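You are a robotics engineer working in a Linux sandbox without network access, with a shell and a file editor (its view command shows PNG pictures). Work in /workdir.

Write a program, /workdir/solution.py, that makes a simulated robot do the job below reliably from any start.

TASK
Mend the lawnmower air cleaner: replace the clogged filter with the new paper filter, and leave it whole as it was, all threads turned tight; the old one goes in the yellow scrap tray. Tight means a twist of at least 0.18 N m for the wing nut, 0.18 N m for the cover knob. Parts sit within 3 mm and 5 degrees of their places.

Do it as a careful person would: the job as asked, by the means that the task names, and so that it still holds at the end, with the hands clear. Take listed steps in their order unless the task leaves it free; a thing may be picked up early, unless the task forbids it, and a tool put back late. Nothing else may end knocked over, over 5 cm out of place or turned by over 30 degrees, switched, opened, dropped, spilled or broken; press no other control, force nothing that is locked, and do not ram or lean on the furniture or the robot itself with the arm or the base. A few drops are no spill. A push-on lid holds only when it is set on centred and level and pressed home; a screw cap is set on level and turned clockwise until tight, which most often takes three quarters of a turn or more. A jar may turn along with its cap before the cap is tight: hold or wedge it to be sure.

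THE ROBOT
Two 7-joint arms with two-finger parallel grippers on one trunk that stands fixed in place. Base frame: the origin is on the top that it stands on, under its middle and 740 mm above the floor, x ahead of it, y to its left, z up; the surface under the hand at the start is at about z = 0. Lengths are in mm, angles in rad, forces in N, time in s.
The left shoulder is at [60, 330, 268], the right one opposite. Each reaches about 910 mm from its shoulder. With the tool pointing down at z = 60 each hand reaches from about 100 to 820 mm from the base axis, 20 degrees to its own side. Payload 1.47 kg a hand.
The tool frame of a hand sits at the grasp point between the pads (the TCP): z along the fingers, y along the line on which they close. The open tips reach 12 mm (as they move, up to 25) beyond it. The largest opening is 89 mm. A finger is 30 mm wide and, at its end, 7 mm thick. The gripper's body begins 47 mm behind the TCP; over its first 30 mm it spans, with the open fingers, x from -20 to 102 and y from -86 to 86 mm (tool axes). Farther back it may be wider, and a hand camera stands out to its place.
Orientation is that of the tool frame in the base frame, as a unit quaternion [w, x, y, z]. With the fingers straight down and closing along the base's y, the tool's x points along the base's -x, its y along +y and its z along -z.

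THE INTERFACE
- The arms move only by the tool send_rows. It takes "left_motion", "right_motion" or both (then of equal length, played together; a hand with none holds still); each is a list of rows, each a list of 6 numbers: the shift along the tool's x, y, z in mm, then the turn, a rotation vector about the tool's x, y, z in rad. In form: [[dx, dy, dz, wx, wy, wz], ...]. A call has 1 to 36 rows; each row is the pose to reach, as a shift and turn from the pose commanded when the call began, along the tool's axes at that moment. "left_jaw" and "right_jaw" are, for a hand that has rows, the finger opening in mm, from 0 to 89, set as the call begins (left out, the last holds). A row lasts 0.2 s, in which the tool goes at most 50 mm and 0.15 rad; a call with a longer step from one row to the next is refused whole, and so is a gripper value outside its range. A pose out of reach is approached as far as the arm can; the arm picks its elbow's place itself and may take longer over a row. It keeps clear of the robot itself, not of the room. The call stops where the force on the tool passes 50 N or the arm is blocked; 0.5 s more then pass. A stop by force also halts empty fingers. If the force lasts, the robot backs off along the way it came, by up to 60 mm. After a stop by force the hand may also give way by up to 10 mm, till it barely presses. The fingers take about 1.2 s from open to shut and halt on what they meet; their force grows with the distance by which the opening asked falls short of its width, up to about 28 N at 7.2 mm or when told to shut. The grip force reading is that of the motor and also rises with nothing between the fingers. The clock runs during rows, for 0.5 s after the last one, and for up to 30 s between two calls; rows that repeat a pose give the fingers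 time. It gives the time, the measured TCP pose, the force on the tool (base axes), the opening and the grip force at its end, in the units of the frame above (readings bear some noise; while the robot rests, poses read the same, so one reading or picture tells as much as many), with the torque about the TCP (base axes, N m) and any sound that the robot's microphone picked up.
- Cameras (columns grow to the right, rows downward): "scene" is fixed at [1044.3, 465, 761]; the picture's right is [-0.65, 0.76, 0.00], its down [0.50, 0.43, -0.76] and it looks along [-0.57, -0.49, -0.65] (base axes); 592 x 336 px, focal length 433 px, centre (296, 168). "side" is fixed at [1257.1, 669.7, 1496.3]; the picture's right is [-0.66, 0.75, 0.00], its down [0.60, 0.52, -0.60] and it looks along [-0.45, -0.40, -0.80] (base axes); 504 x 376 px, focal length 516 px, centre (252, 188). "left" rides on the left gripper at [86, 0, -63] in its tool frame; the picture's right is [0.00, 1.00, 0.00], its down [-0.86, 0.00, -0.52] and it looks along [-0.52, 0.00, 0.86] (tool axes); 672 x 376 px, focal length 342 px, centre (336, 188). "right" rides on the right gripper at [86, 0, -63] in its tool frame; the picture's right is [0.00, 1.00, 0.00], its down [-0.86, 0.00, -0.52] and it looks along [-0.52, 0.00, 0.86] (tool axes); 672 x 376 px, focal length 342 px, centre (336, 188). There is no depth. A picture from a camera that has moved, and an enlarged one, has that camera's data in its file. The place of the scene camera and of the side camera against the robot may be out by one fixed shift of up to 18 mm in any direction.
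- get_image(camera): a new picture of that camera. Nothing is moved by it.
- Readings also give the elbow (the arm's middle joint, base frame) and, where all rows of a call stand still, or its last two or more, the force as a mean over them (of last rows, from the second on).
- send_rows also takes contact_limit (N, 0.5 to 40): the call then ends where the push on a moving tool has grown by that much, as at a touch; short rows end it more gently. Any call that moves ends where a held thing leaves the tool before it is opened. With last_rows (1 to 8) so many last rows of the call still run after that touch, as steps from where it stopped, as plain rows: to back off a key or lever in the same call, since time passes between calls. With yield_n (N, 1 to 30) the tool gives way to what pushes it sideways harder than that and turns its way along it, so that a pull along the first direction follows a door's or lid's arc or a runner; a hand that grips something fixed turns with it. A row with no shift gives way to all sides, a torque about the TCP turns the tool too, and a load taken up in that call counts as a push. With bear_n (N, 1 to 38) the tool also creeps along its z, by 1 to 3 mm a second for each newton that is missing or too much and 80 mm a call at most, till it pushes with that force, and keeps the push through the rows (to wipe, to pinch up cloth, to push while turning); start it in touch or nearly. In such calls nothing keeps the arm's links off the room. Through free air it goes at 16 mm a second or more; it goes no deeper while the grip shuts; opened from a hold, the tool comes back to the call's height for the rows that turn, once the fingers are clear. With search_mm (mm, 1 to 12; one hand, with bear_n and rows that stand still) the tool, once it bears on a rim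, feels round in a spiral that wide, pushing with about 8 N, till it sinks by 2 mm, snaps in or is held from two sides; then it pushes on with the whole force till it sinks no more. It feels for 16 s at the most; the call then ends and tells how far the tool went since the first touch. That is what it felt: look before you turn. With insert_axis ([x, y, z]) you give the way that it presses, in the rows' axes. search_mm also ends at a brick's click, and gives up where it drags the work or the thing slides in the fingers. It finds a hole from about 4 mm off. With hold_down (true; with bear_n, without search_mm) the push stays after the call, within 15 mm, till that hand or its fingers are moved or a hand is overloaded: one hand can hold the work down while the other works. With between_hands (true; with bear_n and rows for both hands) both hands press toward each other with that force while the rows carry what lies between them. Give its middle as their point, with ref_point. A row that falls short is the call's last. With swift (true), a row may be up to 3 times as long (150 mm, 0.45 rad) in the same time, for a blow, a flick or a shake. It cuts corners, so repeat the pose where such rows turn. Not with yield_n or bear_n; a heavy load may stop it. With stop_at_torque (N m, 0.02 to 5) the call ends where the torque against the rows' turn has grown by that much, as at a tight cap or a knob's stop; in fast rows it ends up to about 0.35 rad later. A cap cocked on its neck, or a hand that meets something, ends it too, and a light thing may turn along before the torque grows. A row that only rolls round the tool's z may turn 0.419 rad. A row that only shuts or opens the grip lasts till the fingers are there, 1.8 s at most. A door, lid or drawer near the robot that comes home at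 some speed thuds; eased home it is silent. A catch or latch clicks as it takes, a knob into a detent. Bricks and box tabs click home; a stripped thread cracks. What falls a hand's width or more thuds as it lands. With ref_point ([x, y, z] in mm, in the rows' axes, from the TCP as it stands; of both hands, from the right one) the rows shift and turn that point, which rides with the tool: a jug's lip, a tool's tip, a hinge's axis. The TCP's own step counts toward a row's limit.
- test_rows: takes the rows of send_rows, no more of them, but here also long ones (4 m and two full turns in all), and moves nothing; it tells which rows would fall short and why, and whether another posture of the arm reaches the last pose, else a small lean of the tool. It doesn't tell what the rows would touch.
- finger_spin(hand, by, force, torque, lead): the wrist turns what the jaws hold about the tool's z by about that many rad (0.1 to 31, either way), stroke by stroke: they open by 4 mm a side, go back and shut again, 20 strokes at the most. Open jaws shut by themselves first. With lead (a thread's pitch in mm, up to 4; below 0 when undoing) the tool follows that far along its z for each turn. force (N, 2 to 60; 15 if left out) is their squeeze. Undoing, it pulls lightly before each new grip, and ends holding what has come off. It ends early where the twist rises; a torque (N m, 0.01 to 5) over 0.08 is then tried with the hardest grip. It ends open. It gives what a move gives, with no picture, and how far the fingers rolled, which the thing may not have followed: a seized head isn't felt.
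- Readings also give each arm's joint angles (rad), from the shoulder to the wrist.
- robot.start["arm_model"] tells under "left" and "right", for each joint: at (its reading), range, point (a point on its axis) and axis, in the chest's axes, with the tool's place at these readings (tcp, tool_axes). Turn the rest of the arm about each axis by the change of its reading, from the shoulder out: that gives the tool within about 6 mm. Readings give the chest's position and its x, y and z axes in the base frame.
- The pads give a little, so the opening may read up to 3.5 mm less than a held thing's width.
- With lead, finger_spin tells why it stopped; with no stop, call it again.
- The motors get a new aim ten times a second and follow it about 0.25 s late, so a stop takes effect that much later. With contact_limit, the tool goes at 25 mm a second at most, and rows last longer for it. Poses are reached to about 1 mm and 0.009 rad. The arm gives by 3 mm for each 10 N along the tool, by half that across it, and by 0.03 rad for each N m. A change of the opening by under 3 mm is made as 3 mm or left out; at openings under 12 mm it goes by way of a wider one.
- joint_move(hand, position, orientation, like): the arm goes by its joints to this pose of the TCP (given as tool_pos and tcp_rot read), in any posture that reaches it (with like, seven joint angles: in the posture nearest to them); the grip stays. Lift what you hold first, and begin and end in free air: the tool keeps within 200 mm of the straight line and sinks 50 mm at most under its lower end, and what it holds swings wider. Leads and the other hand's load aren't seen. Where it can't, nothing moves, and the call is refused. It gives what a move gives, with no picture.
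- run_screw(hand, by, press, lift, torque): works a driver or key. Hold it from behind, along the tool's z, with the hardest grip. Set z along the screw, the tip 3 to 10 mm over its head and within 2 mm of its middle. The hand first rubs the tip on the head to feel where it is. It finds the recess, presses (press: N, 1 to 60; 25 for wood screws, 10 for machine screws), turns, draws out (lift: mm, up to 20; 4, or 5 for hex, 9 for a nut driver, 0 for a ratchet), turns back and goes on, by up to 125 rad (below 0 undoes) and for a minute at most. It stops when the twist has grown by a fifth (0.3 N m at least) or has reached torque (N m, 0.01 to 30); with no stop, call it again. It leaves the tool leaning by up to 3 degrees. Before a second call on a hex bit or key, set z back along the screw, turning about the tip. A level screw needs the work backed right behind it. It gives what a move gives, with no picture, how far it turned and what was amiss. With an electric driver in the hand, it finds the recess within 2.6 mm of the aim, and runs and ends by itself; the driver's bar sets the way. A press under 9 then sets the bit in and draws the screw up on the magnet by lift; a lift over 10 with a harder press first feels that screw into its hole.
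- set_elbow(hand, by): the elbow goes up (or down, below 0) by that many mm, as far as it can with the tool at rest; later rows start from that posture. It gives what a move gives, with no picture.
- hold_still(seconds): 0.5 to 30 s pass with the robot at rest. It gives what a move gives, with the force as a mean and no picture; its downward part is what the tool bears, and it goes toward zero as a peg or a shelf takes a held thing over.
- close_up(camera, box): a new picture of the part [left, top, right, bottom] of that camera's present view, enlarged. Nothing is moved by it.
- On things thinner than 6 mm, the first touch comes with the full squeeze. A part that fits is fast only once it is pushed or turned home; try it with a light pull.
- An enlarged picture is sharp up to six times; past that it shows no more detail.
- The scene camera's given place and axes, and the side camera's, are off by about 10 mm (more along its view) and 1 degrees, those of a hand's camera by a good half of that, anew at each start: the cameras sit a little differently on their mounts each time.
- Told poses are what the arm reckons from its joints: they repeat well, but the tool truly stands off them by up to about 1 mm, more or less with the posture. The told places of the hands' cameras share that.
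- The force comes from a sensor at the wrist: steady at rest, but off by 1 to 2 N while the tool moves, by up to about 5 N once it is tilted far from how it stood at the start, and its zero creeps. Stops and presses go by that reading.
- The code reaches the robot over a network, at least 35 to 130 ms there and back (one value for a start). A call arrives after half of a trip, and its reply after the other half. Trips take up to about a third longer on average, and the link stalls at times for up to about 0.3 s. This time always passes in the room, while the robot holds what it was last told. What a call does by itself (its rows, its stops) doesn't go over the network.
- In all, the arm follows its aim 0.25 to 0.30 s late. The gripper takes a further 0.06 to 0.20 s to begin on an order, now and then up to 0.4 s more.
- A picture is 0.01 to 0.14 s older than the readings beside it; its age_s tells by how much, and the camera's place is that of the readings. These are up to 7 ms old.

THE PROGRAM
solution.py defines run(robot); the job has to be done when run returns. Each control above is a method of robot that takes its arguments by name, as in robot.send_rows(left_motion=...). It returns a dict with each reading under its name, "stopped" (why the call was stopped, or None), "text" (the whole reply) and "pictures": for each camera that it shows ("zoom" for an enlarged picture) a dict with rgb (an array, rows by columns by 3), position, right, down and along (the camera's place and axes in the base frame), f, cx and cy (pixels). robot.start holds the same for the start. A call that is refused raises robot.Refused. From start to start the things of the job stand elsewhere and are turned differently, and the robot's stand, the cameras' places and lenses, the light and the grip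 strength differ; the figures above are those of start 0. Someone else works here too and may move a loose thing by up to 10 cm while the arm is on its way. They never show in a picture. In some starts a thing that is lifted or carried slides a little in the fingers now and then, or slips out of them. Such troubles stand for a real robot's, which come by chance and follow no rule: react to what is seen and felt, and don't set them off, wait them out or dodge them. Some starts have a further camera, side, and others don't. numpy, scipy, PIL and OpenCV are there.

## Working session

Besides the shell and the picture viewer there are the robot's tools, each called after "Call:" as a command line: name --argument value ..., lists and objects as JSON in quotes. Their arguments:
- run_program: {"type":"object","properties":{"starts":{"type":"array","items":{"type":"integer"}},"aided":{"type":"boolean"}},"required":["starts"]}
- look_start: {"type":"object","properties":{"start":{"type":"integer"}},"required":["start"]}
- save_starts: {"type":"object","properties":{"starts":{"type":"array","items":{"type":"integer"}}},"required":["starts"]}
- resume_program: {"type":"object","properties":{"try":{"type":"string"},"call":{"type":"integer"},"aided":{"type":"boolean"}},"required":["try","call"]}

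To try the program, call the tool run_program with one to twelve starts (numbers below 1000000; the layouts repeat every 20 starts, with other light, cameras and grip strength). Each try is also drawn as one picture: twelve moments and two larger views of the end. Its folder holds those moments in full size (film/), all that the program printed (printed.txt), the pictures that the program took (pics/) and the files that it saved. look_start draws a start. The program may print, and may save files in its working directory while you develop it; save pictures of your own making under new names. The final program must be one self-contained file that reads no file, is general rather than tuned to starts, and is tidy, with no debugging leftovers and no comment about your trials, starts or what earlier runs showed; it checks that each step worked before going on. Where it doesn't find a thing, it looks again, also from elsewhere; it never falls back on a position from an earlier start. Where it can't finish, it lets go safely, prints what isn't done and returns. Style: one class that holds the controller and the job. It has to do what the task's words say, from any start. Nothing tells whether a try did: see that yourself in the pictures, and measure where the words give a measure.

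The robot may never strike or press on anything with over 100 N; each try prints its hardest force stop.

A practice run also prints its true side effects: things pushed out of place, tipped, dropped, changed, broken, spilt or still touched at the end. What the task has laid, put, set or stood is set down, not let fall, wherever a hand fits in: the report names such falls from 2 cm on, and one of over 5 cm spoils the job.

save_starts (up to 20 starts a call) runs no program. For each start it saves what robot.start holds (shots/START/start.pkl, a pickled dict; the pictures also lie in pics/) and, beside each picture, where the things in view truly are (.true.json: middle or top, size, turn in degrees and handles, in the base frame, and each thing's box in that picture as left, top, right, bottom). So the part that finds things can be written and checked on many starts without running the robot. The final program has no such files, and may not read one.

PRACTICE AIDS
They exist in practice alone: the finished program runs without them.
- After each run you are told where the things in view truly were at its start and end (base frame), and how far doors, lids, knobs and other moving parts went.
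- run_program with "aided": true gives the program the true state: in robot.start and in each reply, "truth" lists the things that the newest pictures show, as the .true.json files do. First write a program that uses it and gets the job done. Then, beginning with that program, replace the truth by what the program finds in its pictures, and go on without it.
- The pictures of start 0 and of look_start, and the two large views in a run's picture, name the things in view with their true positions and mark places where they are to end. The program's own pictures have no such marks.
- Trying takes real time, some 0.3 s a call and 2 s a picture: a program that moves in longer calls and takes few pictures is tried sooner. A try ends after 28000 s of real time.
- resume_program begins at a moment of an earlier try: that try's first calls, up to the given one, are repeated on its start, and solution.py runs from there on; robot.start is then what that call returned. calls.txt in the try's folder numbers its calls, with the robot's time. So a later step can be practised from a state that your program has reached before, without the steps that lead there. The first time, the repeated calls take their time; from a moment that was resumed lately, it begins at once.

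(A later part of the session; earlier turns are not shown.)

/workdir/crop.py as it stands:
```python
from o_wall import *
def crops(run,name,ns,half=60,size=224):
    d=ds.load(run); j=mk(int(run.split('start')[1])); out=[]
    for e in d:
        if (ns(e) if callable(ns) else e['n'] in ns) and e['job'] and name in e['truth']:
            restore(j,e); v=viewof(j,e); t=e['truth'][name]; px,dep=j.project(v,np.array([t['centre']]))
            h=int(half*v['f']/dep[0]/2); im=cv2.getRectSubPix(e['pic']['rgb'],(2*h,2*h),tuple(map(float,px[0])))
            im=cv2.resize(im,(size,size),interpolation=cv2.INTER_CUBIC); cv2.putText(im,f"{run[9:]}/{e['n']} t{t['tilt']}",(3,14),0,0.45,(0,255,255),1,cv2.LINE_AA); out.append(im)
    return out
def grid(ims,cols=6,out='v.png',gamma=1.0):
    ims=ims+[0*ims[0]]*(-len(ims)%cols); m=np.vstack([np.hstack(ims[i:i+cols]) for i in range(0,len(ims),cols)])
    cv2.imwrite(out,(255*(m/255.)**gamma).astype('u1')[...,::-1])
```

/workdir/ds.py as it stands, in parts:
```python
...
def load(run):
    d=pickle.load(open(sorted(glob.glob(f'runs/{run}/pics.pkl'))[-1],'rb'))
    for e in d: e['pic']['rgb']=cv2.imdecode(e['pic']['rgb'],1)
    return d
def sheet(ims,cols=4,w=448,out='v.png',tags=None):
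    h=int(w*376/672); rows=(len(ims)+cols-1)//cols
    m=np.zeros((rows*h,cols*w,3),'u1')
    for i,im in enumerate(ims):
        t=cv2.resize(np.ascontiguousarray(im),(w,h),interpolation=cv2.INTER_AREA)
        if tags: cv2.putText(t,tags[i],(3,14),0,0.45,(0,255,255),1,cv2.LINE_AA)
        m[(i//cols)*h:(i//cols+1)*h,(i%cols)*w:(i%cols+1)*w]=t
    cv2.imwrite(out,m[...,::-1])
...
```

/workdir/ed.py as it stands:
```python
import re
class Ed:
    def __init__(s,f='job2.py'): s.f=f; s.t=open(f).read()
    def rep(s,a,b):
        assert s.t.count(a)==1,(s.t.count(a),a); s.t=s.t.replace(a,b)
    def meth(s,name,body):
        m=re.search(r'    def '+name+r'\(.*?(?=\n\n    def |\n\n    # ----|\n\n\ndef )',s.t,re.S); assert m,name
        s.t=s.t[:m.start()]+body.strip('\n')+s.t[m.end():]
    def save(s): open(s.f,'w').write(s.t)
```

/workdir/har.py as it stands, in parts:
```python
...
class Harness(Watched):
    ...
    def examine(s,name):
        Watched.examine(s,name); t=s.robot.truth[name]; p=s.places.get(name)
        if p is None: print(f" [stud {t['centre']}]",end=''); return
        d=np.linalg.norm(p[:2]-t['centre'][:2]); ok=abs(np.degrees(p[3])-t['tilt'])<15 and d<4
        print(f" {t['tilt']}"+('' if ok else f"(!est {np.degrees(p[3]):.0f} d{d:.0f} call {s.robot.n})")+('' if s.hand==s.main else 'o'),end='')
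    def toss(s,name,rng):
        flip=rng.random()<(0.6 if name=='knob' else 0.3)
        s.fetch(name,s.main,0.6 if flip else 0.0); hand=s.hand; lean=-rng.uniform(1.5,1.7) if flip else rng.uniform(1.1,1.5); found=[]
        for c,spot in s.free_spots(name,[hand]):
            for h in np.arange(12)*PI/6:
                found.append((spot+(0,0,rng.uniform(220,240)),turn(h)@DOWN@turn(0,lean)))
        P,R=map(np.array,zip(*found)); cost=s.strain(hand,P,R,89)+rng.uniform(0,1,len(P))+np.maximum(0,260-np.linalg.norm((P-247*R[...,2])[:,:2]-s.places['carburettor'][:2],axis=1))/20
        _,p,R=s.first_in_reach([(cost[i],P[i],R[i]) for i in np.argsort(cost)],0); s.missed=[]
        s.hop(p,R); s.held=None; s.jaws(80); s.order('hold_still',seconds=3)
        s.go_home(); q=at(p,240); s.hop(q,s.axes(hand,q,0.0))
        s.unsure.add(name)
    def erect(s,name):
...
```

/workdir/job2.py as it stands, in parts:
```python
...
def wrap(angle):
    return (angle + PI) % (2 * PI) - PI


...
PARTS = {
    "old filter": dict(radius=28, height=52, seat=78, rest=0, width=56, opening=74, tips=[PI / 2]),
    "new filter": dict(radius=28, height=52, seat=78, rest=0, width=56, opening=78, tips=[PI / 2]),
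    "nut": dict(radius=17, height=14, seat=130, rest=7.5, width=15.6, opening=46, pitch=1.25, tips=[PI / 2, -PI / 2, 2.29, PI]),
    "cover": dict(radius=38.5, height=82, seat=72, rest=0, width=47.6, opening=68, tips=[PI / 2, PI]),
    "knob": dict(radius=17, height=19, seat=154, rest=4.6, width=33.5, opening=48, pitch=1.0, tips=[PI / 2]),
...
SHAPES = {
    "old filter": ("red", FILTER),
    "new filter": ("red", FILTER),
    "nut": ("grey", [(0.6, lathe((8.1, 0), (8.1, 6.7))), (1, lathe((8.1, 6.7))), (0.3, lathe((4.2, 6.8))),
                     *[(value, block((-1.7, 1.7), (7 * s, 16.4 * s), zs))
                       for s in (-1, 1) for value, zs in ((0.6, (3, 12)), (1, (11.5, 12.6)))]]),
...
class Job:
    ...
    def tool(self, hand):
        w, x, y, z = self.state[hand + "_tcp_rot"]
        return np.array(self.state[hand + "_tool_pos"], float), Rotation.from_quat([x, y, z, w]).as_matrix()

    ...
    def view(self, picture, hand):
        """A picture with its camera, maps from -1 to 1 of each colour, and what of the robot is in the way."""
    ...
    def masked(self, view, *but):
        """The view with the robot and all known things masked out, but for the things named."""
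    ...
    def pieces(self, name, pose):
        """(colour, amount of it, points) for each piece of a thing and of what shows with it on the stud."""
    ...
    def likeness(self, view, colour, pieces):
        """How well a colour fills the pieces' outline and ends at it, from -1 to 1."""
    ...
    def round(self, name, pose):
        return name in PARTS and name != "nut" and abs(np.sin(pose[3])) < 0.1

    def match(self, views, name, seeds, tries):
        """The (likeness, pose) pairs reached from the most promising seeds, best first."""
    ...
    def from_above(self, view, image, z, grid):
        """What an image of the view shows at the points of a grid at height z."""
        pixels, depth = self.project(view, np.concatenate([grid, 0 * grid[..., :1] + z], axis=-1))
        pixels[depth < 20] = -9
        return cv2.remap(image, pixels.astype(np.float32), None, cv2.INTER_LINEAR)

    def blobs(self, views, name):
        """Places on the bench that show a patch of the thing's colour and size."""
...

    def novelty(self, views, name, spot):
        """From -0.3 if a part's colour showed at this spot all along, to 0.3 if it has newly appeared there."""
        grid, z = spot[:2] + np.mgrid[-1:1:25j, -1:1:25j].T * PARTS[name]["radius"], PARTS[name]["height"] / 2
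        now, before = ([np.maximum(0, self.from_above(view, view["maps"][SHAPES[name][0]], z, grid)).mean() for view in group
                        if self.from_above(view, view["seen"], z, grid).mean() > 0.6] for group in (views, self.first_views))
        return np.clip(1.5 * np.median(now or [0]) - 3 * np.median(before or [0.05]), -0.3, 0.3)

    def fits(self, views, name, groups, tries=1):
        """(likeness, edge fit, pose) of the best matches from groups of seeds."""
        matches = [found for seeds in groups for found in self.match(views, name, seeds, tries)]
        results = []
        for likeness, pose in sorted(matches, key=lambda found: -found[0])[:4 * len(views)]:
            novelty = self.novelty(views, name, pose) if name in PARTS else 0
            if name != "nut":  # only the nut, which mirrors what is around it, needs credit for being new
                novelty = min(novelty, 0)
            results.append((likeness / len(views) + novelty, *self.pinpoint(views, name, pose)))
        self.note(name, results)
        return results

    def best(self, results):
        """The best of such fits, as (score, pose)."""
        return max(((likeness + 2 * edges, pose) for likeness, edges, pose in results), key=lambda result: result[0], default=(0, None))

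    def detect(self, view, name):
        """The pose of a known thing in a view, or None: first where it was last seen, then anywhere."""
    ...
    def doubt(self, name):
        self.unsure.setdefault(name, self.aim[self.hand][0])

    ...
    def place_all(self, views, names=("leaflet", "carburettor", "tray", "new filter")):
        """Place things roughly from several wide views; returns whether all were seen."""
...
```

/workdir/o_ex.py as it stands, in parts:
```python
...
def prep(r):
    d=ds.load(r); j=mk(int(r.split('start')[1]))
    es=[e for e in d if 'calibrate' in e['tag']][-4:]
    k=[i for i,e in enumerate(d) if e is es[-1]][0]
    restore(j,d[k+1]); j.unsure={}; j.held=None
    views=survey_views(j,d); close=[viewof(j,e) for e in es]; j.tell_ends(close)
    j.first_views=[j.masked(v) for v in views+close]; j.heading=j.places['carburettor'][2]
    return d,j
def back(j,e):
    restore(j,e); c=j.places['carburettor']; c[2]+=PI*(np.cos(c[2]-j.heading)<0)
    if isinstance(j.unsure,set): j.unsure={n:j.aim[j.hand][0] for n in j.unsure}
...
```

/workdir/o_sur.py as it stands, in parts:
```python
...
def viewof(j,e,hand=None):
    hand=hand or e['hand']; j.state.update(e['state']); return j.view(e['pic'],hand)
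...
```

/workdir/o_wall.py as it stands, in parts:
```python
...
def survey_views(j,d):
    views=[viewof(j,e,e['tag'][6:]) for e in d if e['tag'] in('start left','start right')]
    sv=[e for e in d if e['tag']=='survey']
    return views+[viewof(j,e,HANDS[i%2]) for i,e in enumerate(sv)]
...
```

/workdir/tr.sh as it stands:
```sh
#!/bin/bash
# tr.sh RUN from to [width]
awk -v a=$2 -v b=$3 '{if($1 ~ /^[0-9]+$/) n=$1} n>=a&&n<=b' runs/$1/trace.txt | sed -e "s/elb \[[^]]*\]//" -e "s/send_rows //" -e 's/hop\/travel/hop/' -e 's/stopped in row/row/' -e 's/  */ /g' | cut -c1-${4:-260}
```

View /workdir/v.png

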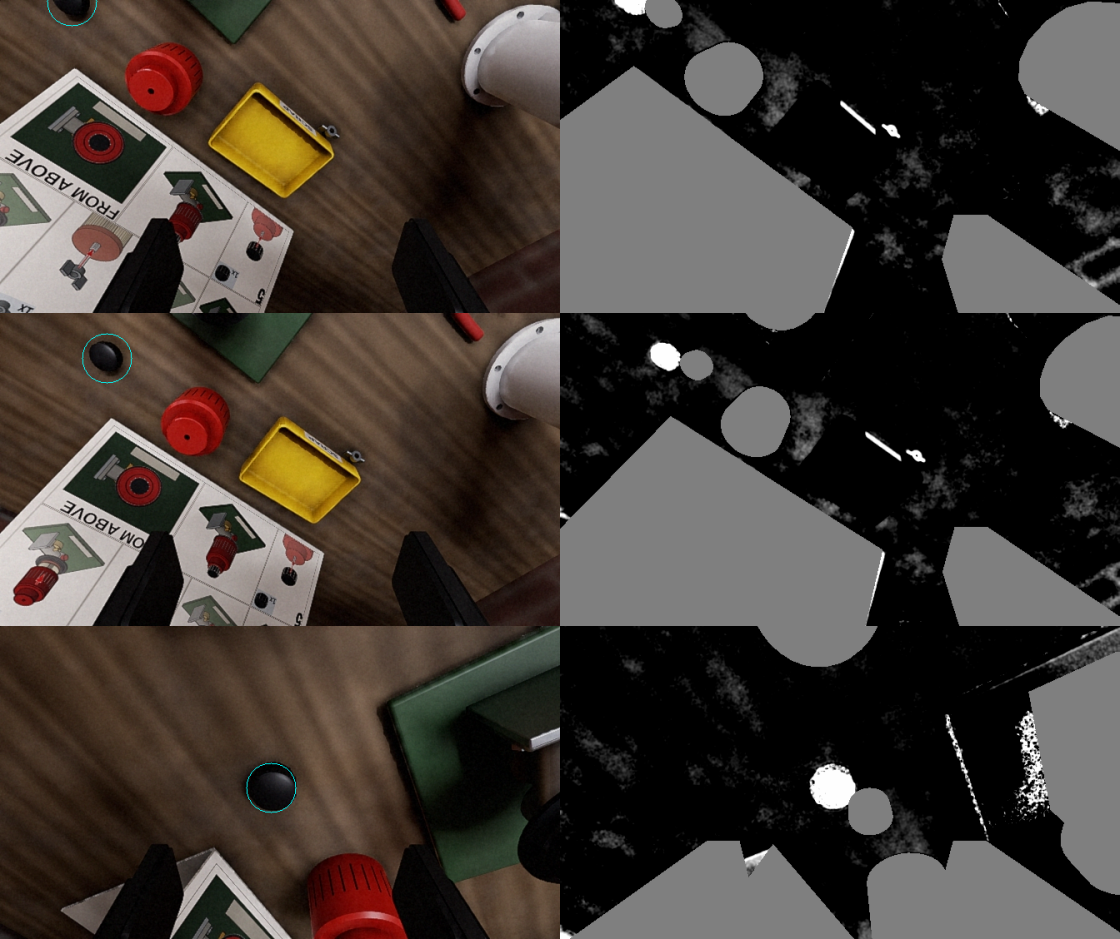

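```bash
cd /workdir && cat > p10.py <<'EOF'
from ed import Ed
e=Ed()
e.meth('novelty','''
    def novelty(self, views, name, spot):
        """Below 0 where a part's colour showed all along. The nut, which mirrors what is near it, gets credit for being new."""
        grid, z = spot[:2] + np.mgrid[-1:1:25j, -1:1:25j].T * PARTS[name]["radius"], PARTS[name]["height"] / 2
        now, before = (np.median([np.maximum(0, self.from_above(view, view["maps"][SHAPES[name][0]], z, grid)).mean() for view in group
                                  if self.from_above(view, view["seen"], z, grid).mean() > 0.6] or [0.05])
                       for group in (views, self.first_views))
        if name == "nut":  # it fills no more than a third of the square around it
            return np.clip(1.5 * min(now, 0.6 - now) - 3 * before, -0.3, 0.3)
        return np.clip(1.5 * now - 3 * before, -0.3, 0)
''')
e.rep('''            if name != "nut":  # only the nut, which mirrors what is around it, needs credit for being new
                novelty = min(novelty, 0)
''','')
e.save()
h=Ed('har.py')
h.rep("ok=abs(np.degrees(p[3])-t['tilt'])<15","ok=abs(abs(np.degrees(p[3]))-t['tilt'])<15")
h.rep("s.unsure.add(name)","s.doubt(name)")
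h.save()
EOF
python p10.py && cat > o_loc.py <<'EOF'
from o_ex import *
import glob,collections
out=collections.defaultdict(list)
for r in sorted(sum([glob.glob(f'runs/{a}*') for a in sys.argv[1:]],[])):
    r=r[5:]
    try: d,j=prep(r)
    except Exception as x: print(r,repr(x)); continue
    notes=[]; j.note=lambda *a: notes.append(a)
    for e in d:
        if e['job'] and ('pick/locate' in e['tag'] or 'set_down/locate' in e['tag']):
            back(j,e); p=j.tool(e['hand'])[0]
            c=[n for n in j.places if n in PARTS]
            name=min(c,key=lambda n:np.linalg.norm(j.places[n][:2]-p[:2])); t=e['truth'][name]
            if len(j.places[name])!=5: continue
            q=j.detect(viewof(j,e),name); best=max(notes[-1][1],key=lambda x:x[0]+2*x[1]) if notes[-1][1] else (0,0)
            err=None if q is None else np.linalg.norm(q[:2]-t['centre'][:2])
            out[name].append((best[0],best[1],err or 0))
            if err is None or err>2.5: print(r,e['n'],name,t['tilt'],err,np.round(best[:2],2),np.round(np.linalg.norm(j.places[name][:2]-t['centre'][:2])))
for k,v in out.items(): print(k,len(v),np.round(np.percentile(v,[0,10,50,100],axis=0),2).tolist())
EOF
(timeout 570 python o_loc.py 025 026 > a.txt 2>&1 &) ; timeout 570 python o_loc.py 031 030 > b.txt 2>&1; sleep 45; cat a.txt b.txt;  cat job2.py dbg2.py > solution.py
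```

```text
025_start108 120 nut 178 3.4370347897691116 [0.65 0.31] 2.0
025_start108 129 nut 180 3.4210286423584506 [0.65 0.33] 3.0
025_start108 132 nut 180 3.78631855802768 [0.62 0.28] 3.0
025_start108 141 nut 180 3.7482252221221577 [0.65 0.34] 4.0
025_start108 177 nut 180 5.15504927195811 [0.6  0.29] 4.0
025_start108 194 nut 180 4.3085857748057315 [0.57 0.3 ] 5.0
025_start108 197 nut 180 5.231545239590071 [0.6  0.25] 4.0
025_start108 214 nut 180 3.999229647045904 [0.64 0.32] 6.0
025_start108 217 nut 180 5.549769893761176 [0.6  0.29] 4.0
025_start108 234 nut 180 3.8264712236372915 [0.6  0.33] 5.0
025_start108 237 nut 180 4.719580854683517 [0.58 0.3 ] 4.0
025_start108 254 nut 180 3.566979904073137 [0.63 0.32] 5.0
025_start108 257 nut 180 5.333154752895479 [0.57 0.28] 4.0
025_start108 276 nut 180 3.900669474047381 [0.62 0.33] 5.0
025_start108 279 nut 180 5.00361746771774 [0.59 0.28] 4.0
025_start108 296 nut 180 3.477101280642232 [0.65 0.32] 5.0
025_start117 183 new filter 90 5.729882722655742 [0.71 0.28] 7.0
025_start117 186 new filter 90 4.619161242950041 [0.71 0.27] 6.0
025_start117 196 new filter 0 4.282765181014136 [0.56 0.36] 2.0
knob 16 [[0.4, 0.26, 0.48], [0.41, 0.29, 0.77], [0.53, 0.35, 1.07], [0.68, 0.43, 2.34]]
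cover 17 [[0.58, 0.24, 0.29], [0.65, 0.26, 0.58], [0.77, 0.29, 0.93], [0.85, 0.38, 1.36]]
nut 120 [[0.41, 0.25, 0.07], [0.59, 0.3, 0.35], [0.66, 0.36, 0.91], [0.79, 0.47, 5.55]]
old filter 16 [[0.36, 0.3, 0.14], [0.4, 0.34, 0.25], [0.48, 0.4, 0.59], [0.72, 0.5, 2.15]]
new filter 22 [[0.56, 0.27, 0.09], [0.61, 0.28, 0.27], [0.7, 0.36, 0.73], [0.77, 0.42, 5.73]]
030_start3 117 knob 0 6.350202847052095 [0.48 0.22] 1.0
030_start3 121 knob 0 7.0974166846670625 [0.48 0.23] 6.0
030_start3 278 knob 0 None [0.31 0.13] 1.0
030_start9 295 knob 180 2.7400110201385854 [0.55 0.22] 1.0
031_start12 560 nut 90 None [0.49 0.2 ] 2.0
031_start12 563 nut 90 None [0.51 0.19] 1.0
031_start12 566 nut 90 None [0.47 0.17] 1.0
031_start4 673 nut 131 None [-0.18  0.17] 0.0
031_start4 685 nut 131 None [-0.19  0.14] 0.0
031_start7 81 knob 180 4.013294808343253 [0.56 0.24] 0.0
031_start9 184 cover 90 28.87636691765882 [0.33 0.2 ] 1.0
031_start9 187 cover 90 None [0.34 0.13] 27.0
knob 53 [[0.23, 0.13, 0.0], [0.4, 0.23, 0.24], [0.56, 0.32, 0.89], [0.67, 0.48, 7.1]]
cover 48 [[0.31, 0.13, 0.0], [0.35, 0.23, 0.29], [0.75, 0.29, 0.8], [0.85, 0.39, 28.88]]
nut 29 [[-0.19, 0.14, 0.0], [0.41, 0.19, 0.0], [0.65, 0.43, 0.63], [0.75, 0.55, 2.38]]
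```

Call:
run_program --starts '[105,119]' --aided true

```text
start 105: the program ran to its end; ended at 614 s after 313 calls; force stops 0; side effects: none; picture: runs/032_start105/film.png
truly, at the start (base frame, mm): mower carburettor middle [605.0, -64.0, 84.0], turned -160.0 degrees; paper filter middle [408.0, 71.0, 26.0], turned 61.0 degrees; air filter cover middle [605.0, -64.0, 113.0], turned -160.0 degrees; cover knob middle [605.0, -64.0, 163.0], turned -160.0 degrees; yellow scrap tray top [820.0, -108.0, 4.0], turned 180.0 degrees
truly, at the end (base frame, mm): mower carburettor middle [605.0, -64.0, 84.0], turned -160.0 degrees; paper filter middle [408.0, 71.0, 26.0], turned 61.0 degrees; air filter cover middle [361.0, -50.0, 41.0], turned -156.0 degrees; wing nut middle [605.0, -64.0, 137.0], turned -160.0 degrees; cover knob middle [419.0, -150.0, 10.0], turned 46.0 degrees; clogged filter middle [605.0, -64.0, 104.0], turned -160.0 degrees; yellow scrap tray top [820.0, -108.0, 4.0], turned 180.0 degrees; leaflet middle [704.0, -318.0, 133.0], turned 170.0 degrees; yellow scrap tray middle [820.0, -108.0, 18.0], turned 180.0 degrees
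  at call 122 remove/fetch/unscrew/on_stud/view_carburettor Trouble: the carburettor could not be located.
  at call 160 remove/fetch/unscrew/on_stud/view_carburettor Trouble: the carburettor could not be located.
  at call 198 remove/fetch/unscrew/on_stud/view_carburettor Trouble: the carburettor could not be located.
  at call 236 remove/fetch/unscrew/on_stud/view_carburettor Trouble: the carburettor could not be located.
  at call 274 remove/fetch/unscrew/on_stud/view_carburettor Trouble: the carburettor could not be located.
  at call 312 remove/fetch/unscrew/on_stud/view_carburettor Trouble: the carburettor could not be located.
Not done: take off the nut, put the old filter in the tray, fit the new filter, fit the nut, fit the cover, fit the knob.
main right calls 313 sim 614.2 cpu 91

start 119: the program ran to its end; ended at 648 s after 304 calls; force stops 0; side effects: none; picture: runs/032_start119/film.png
truly, at the start (base frame, mm): mower carburettor middle [260.0, 61.0, 84.0], turned -88.0 degrees; paper filter middle [203.0, -181.0, 26.0], turned -144.0 degrees; air filter cover middle [260.0, 61.0, 113.0], turned -88.0 degrees; cover knob middle [260.0, 61.0, 163.0], turned -88.0 degrees; yellow scrap tray top [515.0, 150.0, 4.0], turned -135.0 degrees; leaflet middle [574.0, -105.0, 133.0], turned -130.0 degrees
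truly, at the end (base frame, mm): mower carburettor middle [260.0, 61.0, 84.0], turned -88.0 degrees; paper filter middle [261.0, 60.0, 104.0], turned 110.0 degrees; air filter cover middle [260.0, 60.0, 113.0], turned -93.0 degrees; cover knob middle [260.0, 61.0, 164.0], turned 112.0 degrees; clogged filter middle [517.0, 151.0, 30.0], turned -36.0 degrees; yellow scrap tray top [515.0, 150.0, 4.0], turned -135.0 degrees; yellow scrap tray middle [515.0, 150.0, 18.0], turned -135.0 degrees; leaflet middle [574.0, -105.0, 133.0], turned -130.0 degrees; pliers middle [282.0, 355.0, 8.0], turned -137.0 degrees
The new filter is fitted, both threads are tight and the old filter is in the tray.
main right calls 304 sim 648.3 cpu 19
```

```bash
cd /workdir && ./tr.sh 032_start105 82 104 250; grep -h "NOTE carb" runs/026_start105/trace.txt | cut -c1-160
```

```text
82 207.2 r remove/set_down/slide [360.7 -49.6 88.5] lean 0.0 q [1. 1. 1.4] F [0.2, 0.4, 0.3] Tz 0.01 w 47.1 cover in-hand [ 1. -0. 47.] tilt 0 yaw -156.0 row 16 (right hand): the force on the tool changed by as much as was asked; the commanded pose n
83 208.4 r remove/set_down/jaws [360.7 -49.6 88.4] lean 0.0 q [1. 1. 1.4] F [0.2, 0.4, 0.1] Tz 0.01 w 67.6 cover in-hand [ 1. -0. 47.] tilt 0 yaw -156.0 
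84 210.1 r remove/set_down/travel [359.7 -50. 166.6] lean 0.0 q [0.8 1.2 1.4] F [0.2, -0.1, -0.1] Tz 0.0 w 67.6 None 
85 get_image remove/set_down/locate/look taken
 NOTE cover 0.58 0.38 d[ 0.2 -0. ] h4/-156.0 tip0.0 z0 | 0.58 0.38 d[ 0.2 -0. ] h4/-156.0 tip0.0 z0
STEP remove ('nut',)
86 216.2 r view_carburettor/look_at_stud/hop [601.4 -74.6 228.5] lean 0.0 q [ 0.5 1.3 -1.1] F [0.4, -0.3, 0.3] Tz 0.01 w 67.6 None 
87 get_image on_stud/view_carburettor/look_at_stud/look taken
 NOTE carburettor 0.18 0.27 d[ 0.7 -0.1] h200/-160.0 tip0.0 z0 | 0.18 0.28 d[ 0.7 -0.1] h200/-160.0 tip0.0 z0
 NOTE carburettor 0.11 0.31 d[ -81.1 -293.8] h249/-160.0 tip0.0 z0 | 0.11 0.31 d[ -82.2 -296.7] h249/-160.0 tip0.0 z0 | 0.09 0.07 d[ 1.1 20.3] h227/-160.0 tip0.0 z0 | 0.09 0.06 d[-0.4 19.6] h171/-160.0 tip0.0 z0
88 222.7 r view_carburettor/look_at_stud/hop [605.6 -51.5 228.1] lean 0.0 q [0.8 1.5 1.6] F [0.1, -0.2, 0.0] Tz 0.0 w 67.6 None 
89 get_image on_stud/view_carburettor/look_at_stud/look taken
 NOTE carburettor 0.16 0.22 d[0.5 0.5] h201/-160.0 tip0.0 z0 | 0.16 0.22 d[0.4 0.5] h201/-160.0 tip0.0 z0
 NOTE carburettor 0.08 0.02 d[-89.5 51.1] h144/-160.0 tip0.0 z0 | 0.05 0.03 d[-77.8 55. ] h172/-160.0 tip0.0 z0
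90 test_rows view_carburettor/find/tour/reaches every row is in reach
91 225.8 r find/tour/hop [563.5 -84.6 320.2] lean 0.0 q [0.7 1.6 1.2] F [0.4, -0.1, 0.1] Tz 0.0 w 88.7 None 
92 get_image view_carburettor/find/tour/look taken
 NOTE carburettor 0.11 0.22 d[ 2. -1.9] h198/-160.0 tip0.0 z0 | 0.11 0.21 d[ 2. -1.9] h198/-160.0 tip0.0 z0
 NOTE carburettor 0.12 0.30 d[-144.2 536.3] h180/-160.0 tip0.0 z0 | 0.12 0.30 d[-144.1 536.4] h180/-160.0 tip0.0 z0 | 0.10 0.13 d[222. 563.5] h270/-160.0 tip0.0 z0 | 0.08 0.03 d[-53.5 67.4] h112/-160.0 tip0.0 z0
93 test_rows view_carburettor/find/tour/reaches every row is in reach
94 229.1 r find/tour/hop [563. -84. 319.9] lean 0.0 q [ 0.4 1.5 -0.3] F [0.0, 0.4, 0.1] Tz 0.01 w 88.7 None 
95 get_image view_carburettor/find/tour/look taken
 NOTE carburettor 0.11 0.21 d[ 0.5 -2.6] h200/-160.0 tip0.0 z0 | 0.10 0.22 d[ 0.5 -2.2] h200/-160.0 tip0.0 z0
 NOTE carburettor 0.08 0.09 d[-129.5 -383.8] h248/-160.0 tip0.0 z0 | 0.06 0.08 d[-71.1 -27.8] h199/-160.0 tip0.0 z0 | 0.06 0.06 d[-188.9 -335.9] h272/-160.0 tip0.0 z0 | 0.06 0.22 d[-825.6 244. ] h270/-160.0 tip0.0 z0
96 test_rows view_carburettor/find/tour/reaches every row is in reach
97 232.5 r find/tour/hop [562.9 -84.4 319.7] lean 0.0 q [ 0.3 1.5 -1.8] F [0.1, -0.1, 0.1] Tz 0.01 w 88.7 None 
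98 get_image view_carburettor/find/tour/look taken
 NOTE carburettor 0.15 0.29 d[ 0.6 -0.6] h200/-160.0 tip0.0 z0 | 0.10 0.10 d[0.5 7.2] h205/-160.0 tip0.0 z0
 NOTE carburettor 0.07 0.07 d[-17.9 23.1] h245/-160.0 tip0.0 z0 | 0.07 0.13 d[-35.5 23.5] h290/-160.0 tip0.0 z0 | 0.04 0.05 d[42.5 11. ] h129/-160.0 tip0.0 z0 | 0.04 0.05 d[70.9 9.7] h328/-160.0 tip0.0 z0
99 test_rows view_carburettor/find/tour/reaches every row is in reach
100 238.6 r find/tour/hop [407.5 109.5 320.2] lean 0.0 q [0.5 1.6 1.3] F [0.4, -0.1, 0.1] Tz -0.01 w 88.7 None 
101 get_image view_carburettor/find/tour/look taken
 NOTE carburettor 0.00 0.00 d[-18.8 -18.9] h200/-160.0 tip0.0 z0 | 0.00 0.00 d[-18.8 0.1] h200/-160.0 tip0.0 z0
 NOTE carburettor 0.13 0.09 d[-62.5 535.6] h180/-160.0 tip0.0 z0 | 0.13 0.06 d[-153.9 535.3] h180/-160.0 tip0.0 z0 | 0.12 0.09 d[-383.4 535.3] h180/-160.0 tip0.0 z0 | 0.12 0.09 d[-410.9 535.2] h180/-160.0 tip0.0 z0
102 test_rows view_carburettor/find/tour/reaches every row is in reach
103 242.6 r find/tour/hop [408.8 108.4 319.6] lean 0.0 q [ 0.2 1.5 -1.8] F [0.1, 0.2, 0.1] Tz 0.0 w 88.7 None 
104 get_image view_carburettor/find/tour/look taken
 NOTE carburettor 0.26 0.36 d[ 3.6 -5.5] h200/-160.0 tip0.0 z0 | 0.26 0.37 d[ 3.5 -5.5] h200/-160.0 tip0.0 z0
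   NOTE carburettor 2.05 0.00 d[1.2 7.8] h21/-160.0 tip0.0 z0
   NOTE carburettor 0.57 0.31 d[0.5 0.2] h20/-160.0 tip0.0 z0 | 0.57 0.31 d[0.5 0.2] h20/-160.0 tip0.0 z0
   NOTE carburettor 0.65 0.30 d[0.6 0.3] h20/-160.0 tip0.0 z0 | 0.65 0.30 d[0.6 0.3] h20/-160.0 tip0.0 z0
   NOTE carburettor 0.56 0.31 d[0.6 0.3] h20/-160.0 tip0.0 z0 | 0.56 0.31 d[0.6 0.3] h20/-160.0 tip0.0 z0
   NOTE carburettor 0.59 0.34 d[0.7 0.3] h20/-160.0 tip0.0 z0 | 0.59 0.34 d[0.7 0.3] h20/-160.0 tip0.0 z0
   NOTE carburettor 0.37 0.27 d[0.7 0.4] h19/-160.0 tip0.0 z0 | 0.37 0.27 d[0.8 0.4] h20/-160.0 tip0.0 z0
   NOTE carburettor 0.64 0.32 d[0.8 0.4] h20/-160.0 tip0.0 z0 | 0.64 0.32 d[0.9 0.4] h20/-160.0 tip0.0 z0
   NOTE carburettor 0.64 0.33 d[0.5 0.5] h20/-160.0 tip0.0 z0 | 0.53 0.29 d[0.5 0.5] h35/-160.0 tip0.0 z0
   NOTE carburettor 0.48 0.31 d[1.  0.2] h21/-160.0 tip0.0 z0 | 0.45 0.29 d[1.  0.2] h14/-160.0 tip0.0 z0
   NOTE carburettor 0.65 0.29 d[ 1.1 -0.3] h21/-160.0 tip0.0 z0 | 0.64 0.28 d[ 1.1 -0.2] h17/-160.0 tip0.0 z0
   NOTE carburettor 0.69 0.29 d[0.4 0.1] h20/-160.0 tip0.0 z0 | 0.60 0.25 d[0.3 0.1] h32/-160.0 tip0.0 z0
```

```bash
cd /workdir && cat > o_t.py <<'EOF'
from o_ex import *
import job2_c
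ims=[]
for run,n in (('032_start105',87),('026_start105',None)):
    d,j=prep(run)
    e=[e for e in d if 'view_carb' in e['tag'] and e['job']['stack']==['old filter','nut']][0]
    back(j,e); v=j.masked(viewof(j,e),'carburettor'); pose=j.places['carburettor']; print(run,e['n'],pose,j.stack,[round(j.likeness(v,c,j.pieces('carburettor',pose)),2) for c in ('green','red')])
    ims+=[e['pic']['rgb']]+[cv2.cvtColor((127+127*v['maps'][c]).astype('u1'),cv2.COLOR_GRAY2RGB) for c in ('green','red')]
ds.sheet(ims,3,448)
EOF
python o_t.py; diff <(sed -n '/def view(/,/def look(/p' job2_c.py) <(sed -n '/def view(/,/def look(/p' job2.py); diff <(sed -n '/def pieces(/,/def edges(/p' job2_c.py) <(sed -n '/def pieces(/,/def edges(/p' job2.py)
```

```text
032_start105 87 [605.24729032 -63.90343096   3.49359667   0.           0.        ] ['old filter', 'nut'] [0.33, 0.0]
026_start105 84 [605.44831711 -63.81199643   3.49636702   0.           0.        ] ['old filter', 'nut'] [0.5, 0.6]
7c7
<         tint, level = (np.median((r - b)[brown]), np.median(light[brown])) if brown.any() else (0.55, 4.3)
---
>         tint, cast, level = [np.median(m[brown]) for m in (r - b, gb - rg, light)] if brown.any() else (0.55, 0.0, 4.3)
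11c11
<                     grey=(0.62 - warm / cv2.resize(around, rgb.shape[1::-1])) / 0.3,
---
>                     grey=np.minimum((0.62 - warm / cv2.resize(around, rgb.shape[1::-1])) / 0.3, (0.22 + cast + rg - gb) / 0.12),
```

View /workdir/v.png

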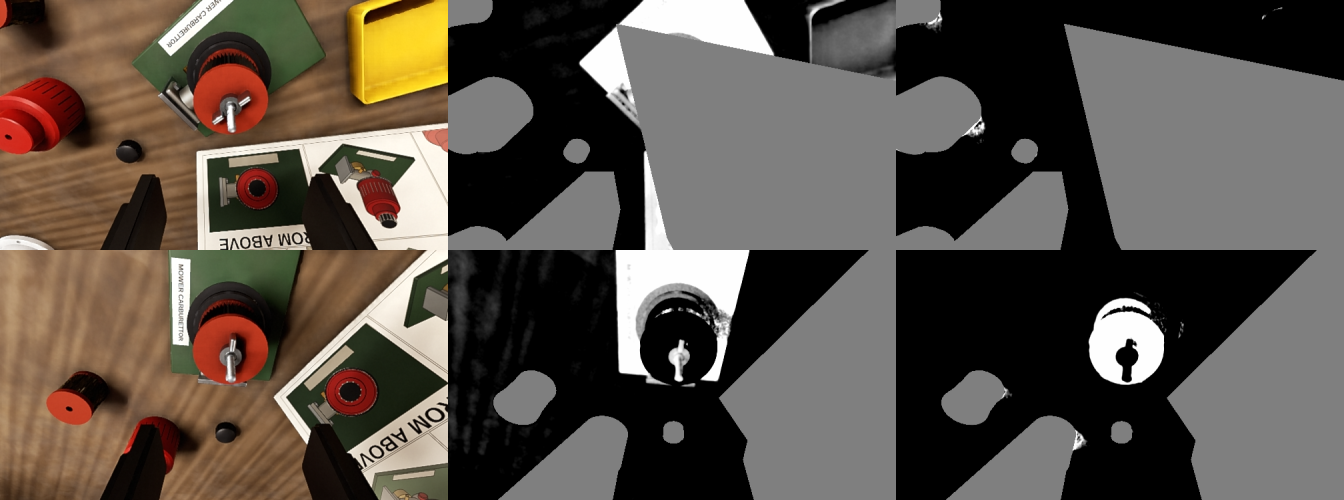

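```bash
cd /workdir && grep -h "NOTE \(leaflet\|wall\)" runs/032_start105/trace.txt runs/026_start105/trace.txt runs/025_start105/trace.txt| cut -c1-200; diff <(sed -n '/def place_all(/,/def calibrate(/p' job2_c.py) <(sed -n '/def place_all(/,/def calibrate(/p' job2.py); diff <(sed -n '/def seeds(/,/def detect(/p' job2_c.py) <(sed -n '/def seeds(/,/def novelty(/p' job2.py)
```

```text
   NOTE leaflet 0.70 0.00 d[ 694.7 -303.9] h-189/None tip0.0 z0
   NOTE wall (array([ 0.02334363, -0.9997275 ]), np.float64(484.06783992573276))
   NOTE leaflet 0.49 0.00 d[-96.8  87.9] h-101/170.0 tip0.0 z0
   NOTE wall (array([ 0.9984231 , -0.05613659]), np.float64(781.1157318714984))
   NOTE leaflet 0.71 0.00 d[ 696.8 -305.9] h171/None tip0.0 z0
   NOTE wall (array([ 0.00668322, -0.99997767]), np.float64(476.5056055318348))
   NOTE leaflet 0.69 0.00 d[-2.3  3.8] h171/170.0 tip0.0 z0
   NOTE wall (array([ 0.00426892, -0.99999089]), np.float64(475.20244248193114))
   NOTE leaflet 0.70 0.00 d[ 695.5 -306.2] h171/None tip0.0 z0
   NOTE wall (array([ 0.01636008, -0.99986616]), np.float64(481.50684684288177))
   NOTE leaflet 0.69 0.00 d[-2.7  3.2] h170/170.0 tip0.0 z0
   NOTE wall (array([ 0.0021321 , -0.99999773]), np.float64(474.3085905419794))
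2,3c2,4
<         """Poses to try for a thing near a spot."""
<         floor = 0.0
---
>         """Groups of like poses to try for a thing near a spot."""
>         spots = spot + [(0, 0), (1, 0), (-1, 0), (0, 1), (0, -1)] * np.array(SIZES[name] / 5)
>         floors, groups = np.zeros(5), []
7,19c8,20
<                 floor += height * (abs((spot - pose[:2]) @ turn(pose[2])[:2, :2]) < half).all()
<         tips = [0]
<         if name in self.fallen:
<             tips += [PI / 2] if "filter" in name else [PI / 2, PI]
<         seeds = []
<         for tip in tips:
<             pose = np.array([*spot, 0, tip, floor])
<             headings = [0] if self.round(name, pose) else np.arange(12 if tip == PI / 2 or name == "leaflet" else 6) * PI / 6
<             shifts = [(0, 0), (1, 0), (-1, 0), (0, 1), (0, -1)] * np.array(SIZES[name] / 5)
<             seeds.append([pose + [*shift, heading, 0, 0] for shift in shifts for heading in headings])
<         if name == "leaflet":
<             return [[pose for pose in seeds[0] if turn(pose[2])[:2, 1] @ (pose[:2] - (200, 0)) > 0]]
<         return seeds
---
>                 floors += height * (abs((spots - pose[:2]) @ turn(pose[2])[:2, :2]) < half).all(axis=1)
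>         for tip in [0] + PARTS[name]["tips"] if name in self.unsure else [self.places[name][3] if name in self.places else 0]:
>             headings = np.arange(6).reshape(1, 6) * PI / 6
>             if tip % PI:
>                 headings = np.arange(12).reshape(4, 3) * PI / 6
>             elif name == "leaflet":
>                 headings = np.arctan2(spot[1], spot[0] - 200) + headings - 2.9
>             elif name == "carburettor" and name in self.places:
>                 headings = self.places[name][2] + headings - PI / 3
>             elif name in PARTS and name != "nut":
>                 headings = [[0]]
>             groups += [[np.array([*xy, heading, tip, floor]) for xy in spots for heading in group] for group in headings for floor in np.unique(floors)]
>         return groups
21c22
<     def detect(self, view, name, avoid=()):
---
>     def novelty(self, views, name, spot):
```

```bash
cd /workdir && cat > p11.py <<'EOF'
from ed import Ed
e=Ed()
e.rep('''            matches = self.match(masked, name, seeds, 5)
''','''            matches = self.match(masked, name, seeds + ([self.places[name]] if name in self.places else []), 5)
''')
e.save()
EOF
python p11.py; cat > o_sv.py <<'EOF'
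from crop import *
import glob,time
for r in sorted(sum([glob.glob(f'runs/{a}*') for a in sys.argv[1:]],[])):
    r=r[5:]
    try: d=ds.load(r)
    except Exception: continue
    j=mk(int(r.split('start')[1])); notes=[]; j.note=lambda *a: notes.append(a)
    views=survey_views(j,d)[:4]; t0=time.time(); ok=j.place_all(views)
    first={}
    for e in d:
        for k,t in e['truth'].items(): first.setdefault(k,t)
    s=''
    for name,res in notes:
        if name in first and res:
            t=first[name]; s+=f" {name[:4]} {res[0][0]:.2f} d{np.linalg.norm(res[0][2][:2]-t['centre'][:2] if 'centre' in t else res[0][2][:2]-t['top'][:2]):.0f}"+(f" h{np.degrees(wrap(res[0][2][2]-np.radians(t['yaw']))):.0f}" if name=='leaflet' else '')
    print(r,len(views),ok,s,round(time.time()-t0,1),flush=True)
EOF
(timeout 570 python o_sv.py 022 023 032 > a.txt 2>&1 &) ; timeout 570 python o_sv.py 025 026 031 > b.txt 2>&1; sleep 5; cat a.txt b.txt
```

```text
022_start0 4 True  leaf 0.83 d5 h1 carb 1.82 d6 tray 1.30 d6 new  1.11 d5 4.4
022_start9 4 True  leaf 1.43 d2 h2 carb 1.19 d2 tray 1.66 d2 new  1.17 d4 4.1
023_start101 4 True  leaf 0.90 d8 h2 carb 1.44 d5 tray 1.57 d7 new  0.78 d10 3.9
023_start102 4 True  leaf 1.60 d0 h0 carb 1.13 d6 tray 1.79 d4 new  0.72 d5 3.7
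023_start103 4 True  leaf 0.74 d3 h0 carb 1.95 d1 tray 1.61 d5 new  1.11 d3 3.7
023_start104 4 True  leaf 1.14 d5 h0 carb 1.23 d3 tray 2.34 d3 new  1.60 d1 3.7
023_start105 4 True  leaf 0.70 d15 h1 carb 2.04 d8 tray 1.31 d8 new  1.41 d10 4.2
023_start106 4 False  leaf 0.39 d815 h173 carb 1.74 d5 tray 1.06 d13 new  0.95 d5 4.3
023_start107 4 True  leaf 1.10 d10 h-2 carb 1.10 d6 tray 1.43 d11 new  0.87 d12 4.0
023_start108 4 True  leaf 1.08 d3 h1 carb 2.08 d3 tray 2.20 d2 new  0.83 d6 4.1
023_start110 4 True  leaf 1.28 d2 h-1 carb 1.20 d5 tray 1.86 d4 new  1.36 d2 3.7
023_start111 4 True  leaf 1.31 d7 h1 carb 1.13 d2 tray 1.02 d2 new  0.69 d5 3.5
023_start112 4 True  leaf 1.26 d4 h1 carb 1.14 d2 tray 2.18 d5 new  0.53 d15 3.8
023_start113 4 True  leaf 1.87 d9 h-0 carb 1.08 d2 tray 0.85 d3 new  0.61 d4 3.5
032_start105 4 True  leaf 0.70 d17 h1 carb 2.04 d8 tray 1.32 d7 new  1.35 d10 4.5
032_start119 4 True  leaf 1.28 d3 h-0 carb 1.28 d8 tray 2.31 d4 new  0.67 d14 4.2
025_start102 4 True  leaf 1.59 d1 h-0 carb 1.15 d6 tray 1.80 d5 new  0.78 d5 4.0
025_start105 4 True  leaf 0.70 d15 h1 carb 2.04 d8 tray 1.31 d8 new  1.41 d10 4.3
025_start106 4 False  leaf 0.39 d815 h172 carb 1.74 d4 tray 1.06 d13 new  0.92 d5 3.7
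025_start108 4 True  leaf 1.07 d6 h1 carb 2.06 d3 tray 2.17 d2 new  0.82 d4 4.2
025_start111 4 True  leaf 1.31 d7 h1 carb 1.13 d2 tray 1.02 d2 new  0.69 d4 3.5
025_start112 4 True  leaf 1.26 d3 h2 carb 1.13 d2 tray 2.16 d5 new  0.54 d14 3.9
025_start114 4 True  leaf 1.68 d4 h2 carb 0.96 d11 tray 0.91 d12 new  0.61 d3 3.9
025_start115 4 True  leaf 1.23 d3 h2 carb 1.75 d3 tray 2.27 d7 new  0.71 d5 4.4
025_start116 4 True  leaf 1.27 d2 h-0 carb 1.29 d7 tray 2.46 d3 new  0.71 d6 4.1
025_start117 4 True  leaf 1.32 d9 h-1 carb 1.14 d14 tray 1.56 d9 new  1.03 d10 4.2
025_start118 4 True  leaf 1.42 d6 h0 carb 0.96 d10 tray 1.74 d2 new  0.75 d8 3.9
025_start119 4 True  leaf 1.28 d2 h-1 carb 1.28 d8 tray 2.32 d4 new  0.64 d14 4.2
026_start105 4 True  leaf 0.70 d14 h1 carb 2.05 d8 tray 1.32 d8 new  1.37 d10 3.9
026_start119 4 True  leaf 1.28 d1 h-0 carb 1.28 d8 tray 2.32 d4 new  0.70 d14 4.3
031_start1 4 True  leaf 1.06 d7 h-1 carb 1.77 d7 tray 1.99 d11 new  1.14 d12 4.8
031_start10 4 True  leaf 1.17 d2 h1 carb 1.21 d7 tray 1.83 d3 new  1.16 d7 3.9
031_start12 4 True  leaf 1.16 d8 h2 carb 1.30 d4 tray 2.18 d4 new  0.45 d12 3.7
031_start4 4 True  leaf 1.24 d4 h0 carb 1.39 d4 tray 1.92 d6 new  1.03 d6 3.5
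031_start7 4 True  leaf 1.30 d5 h0 carb 1.68 d4 tray 1.82 d1 new  1.26 d7 3.8
031_start9 4 True  leaf 1.43 d1 h1 carb 1.18 d3 tray 1.67 d2 new  1.16 d4 3.8
```

```bash
cd /workdir && cat > o_t.py <<'EOF'
from crop import *
for r in ('023_start106','025_start106','032_start105','023_start103'):
    d=ds.load(r); j=mk(int(r.split('start')[1])); V=survey_views(j,d); print(r,len(V),d[-1]['truth']['leaflet'])
    for n in range(4,len(V)+1,2):
        masked=[j.masked(v,'leaflet') for v in V[:n]]; bl=j.blobs(masked,'leaflet')[:6]
        seeds=[s for spot in bl for s in j.seeds('leaflet',spot)[0]]
        print(' ',n,np.round(bl).tolist(),[(round(a,2),np.round(p[:2]).tolist(),round(np.degrees(p[2]))) for a,p in j.match(masked,'leaflet',seeds,8)])
    if r=='025_start106': ds.sheet([v['rgb'].astype('u1') for v in V],2,560)
EOF
python o_t.py
```

```text
023_start106 6 {'name': 'leaflet', 'centre': [560.0, -316.0, 133.0], 'size': [420.0, 193.0, 265.0], 'yaw': -172.0, 'tilt': 0, 'foot_top_z': [0.0, 265.0]}
  4 [[506.0, -275.0], [-150.0, -12.0], [401.0, 408.0]] [(np.float64(0.85), [556.0, -310.0], -173), (np.float64(0.85), [555.0, -311.0], -173), (np.float64(0.39), [473.0, 494.0], 1), (np.float64(0.39), [480.0, 496.0], -1), (np.float64(0.33), [477.0, 450.0], -19), (np.float64(0.33), [474.0, 447.0], -18), (np.float64(0.29), [522.0, -243.0], -125), (np.float64(0.29), [612.0, -267.0], -87)]
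  6 [[480.0, -301.0], [349.0, 381.0], [-150.0, -39.0]] [(np.float64(1.1), [556.0, -312.0], -173), (np.float64(1.1), [556.0, -314.0], -173), (np.float64(1.1), [557.0, -313.0], -172), (np.float64(1.1), [556.0, -314.0], -173), (np.float64(1.09), [556.0, -310.0], -172), (np.float64(0.55), [474.0, -324.0], -172), (np.float64(0.52), [320.0, 487.0], 0), (np.float64(0.47), [430.0, 493.0], 4)]
025_start106 6 {'name': 'leaflet', 'centre': [560.0, -316.0, 133.0], 'size': [420.0, 193.0, 265.0], 'yaw': -172.0, 'tilt': 0, 'foot_top_z': [0.0, 265.0]}
  4 [[506.0, -275.0], [-150.0, -12.0], [401.0, 408.0]] [(np.float64(0.84), [555.0, -309.0], -173), (np.float64(0.39), [479.0, 495.0], 0), (np.float64(0.33), [476.0, 449.0], -18), (np.float64(0.33), [334.0, 489.0], 2), (np.float64(0.33), [475.0, 447.0], -19), (np.float64(0.3), [544.0, -269.0], -130), (np.float64(0.3), [604.0, -260.0], -86), (np.float64(0.29), [463.0, 458.0], 14)]
  6 [[480.0, -301.0], [349.0, 381.0], [-150.0, -39.0]] [(np.float64(1.1), [556.0, -312.0], -172), (np.float64(1.1), [557.0, -313.0], -173), (np.float64(1.09), [557.0, -313.0], -173), (np.float64(1.09), [556.0, -311.0], -173), (np.float64(0.55), [480.0, -321.0], -174), (np.float64(0.53), [326.0, 487.0], 0), (np.float64(0.52), [333.0, 492.0], 0), (np.float64(0.39), [492.0, -227.0], -128)]
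032_start105 4 {'name': 'leaflet', 'centre': [704.0, -318.0, 133.0], 'size': [420.0, 193.0, 265.0], 'yaw': 170.0, 'tilt': 0, 'foot_top_z': [0.0, 265.0]}
  4 [[611.0, -275.0], [454.0, 381.0], [-150.0, 14.0]] [(np.float64(0.7), [695.0, -304.0], -189), (np.float64(0.45), [711.0, -270.0], -176), (np.float64(0.32), [529.0, -270.0], -195), (np.float64(0.32), [601.0, -225.0], -100), (np.float64(0.32), [599.0, -233.0], -99), (np.float64(0.31), [600.0, -241.0], -100), (np.float64(0.24), [480.0, 447.0], 32), (np.float64(0.22), [427.0, 450.0], -72)]
023_start103 4 {'name': 'leaflet', 'centre': [686.0, 178.0, 133.0], 'size': [420.0, 193.0, 265.0], 'yaw': -95.0, 'tilt': 0, 'foot_top_z': [0.0, 265.0]}
  4 [[585.0, 145.0], [-150.0, -12.0], [585.0, -538.0]] [(np.float64(0.74), [683.0, 177.0], -95), (np.float64(0.74), [682.0, 178.0], -95), (np.float64(0.74), [680.0, 177.0], -94), (np.float64(0.35), [577.0, 138.0], -48), (np.float64(0.33), [635.0, 135.0], -61), (np.float64(0.27), [584.0, 70.0], -25), (np.float64(0.25), [500.0, 154.0], -113), (np.float64(0.2), [-57.0, -11.0], -282)]
```

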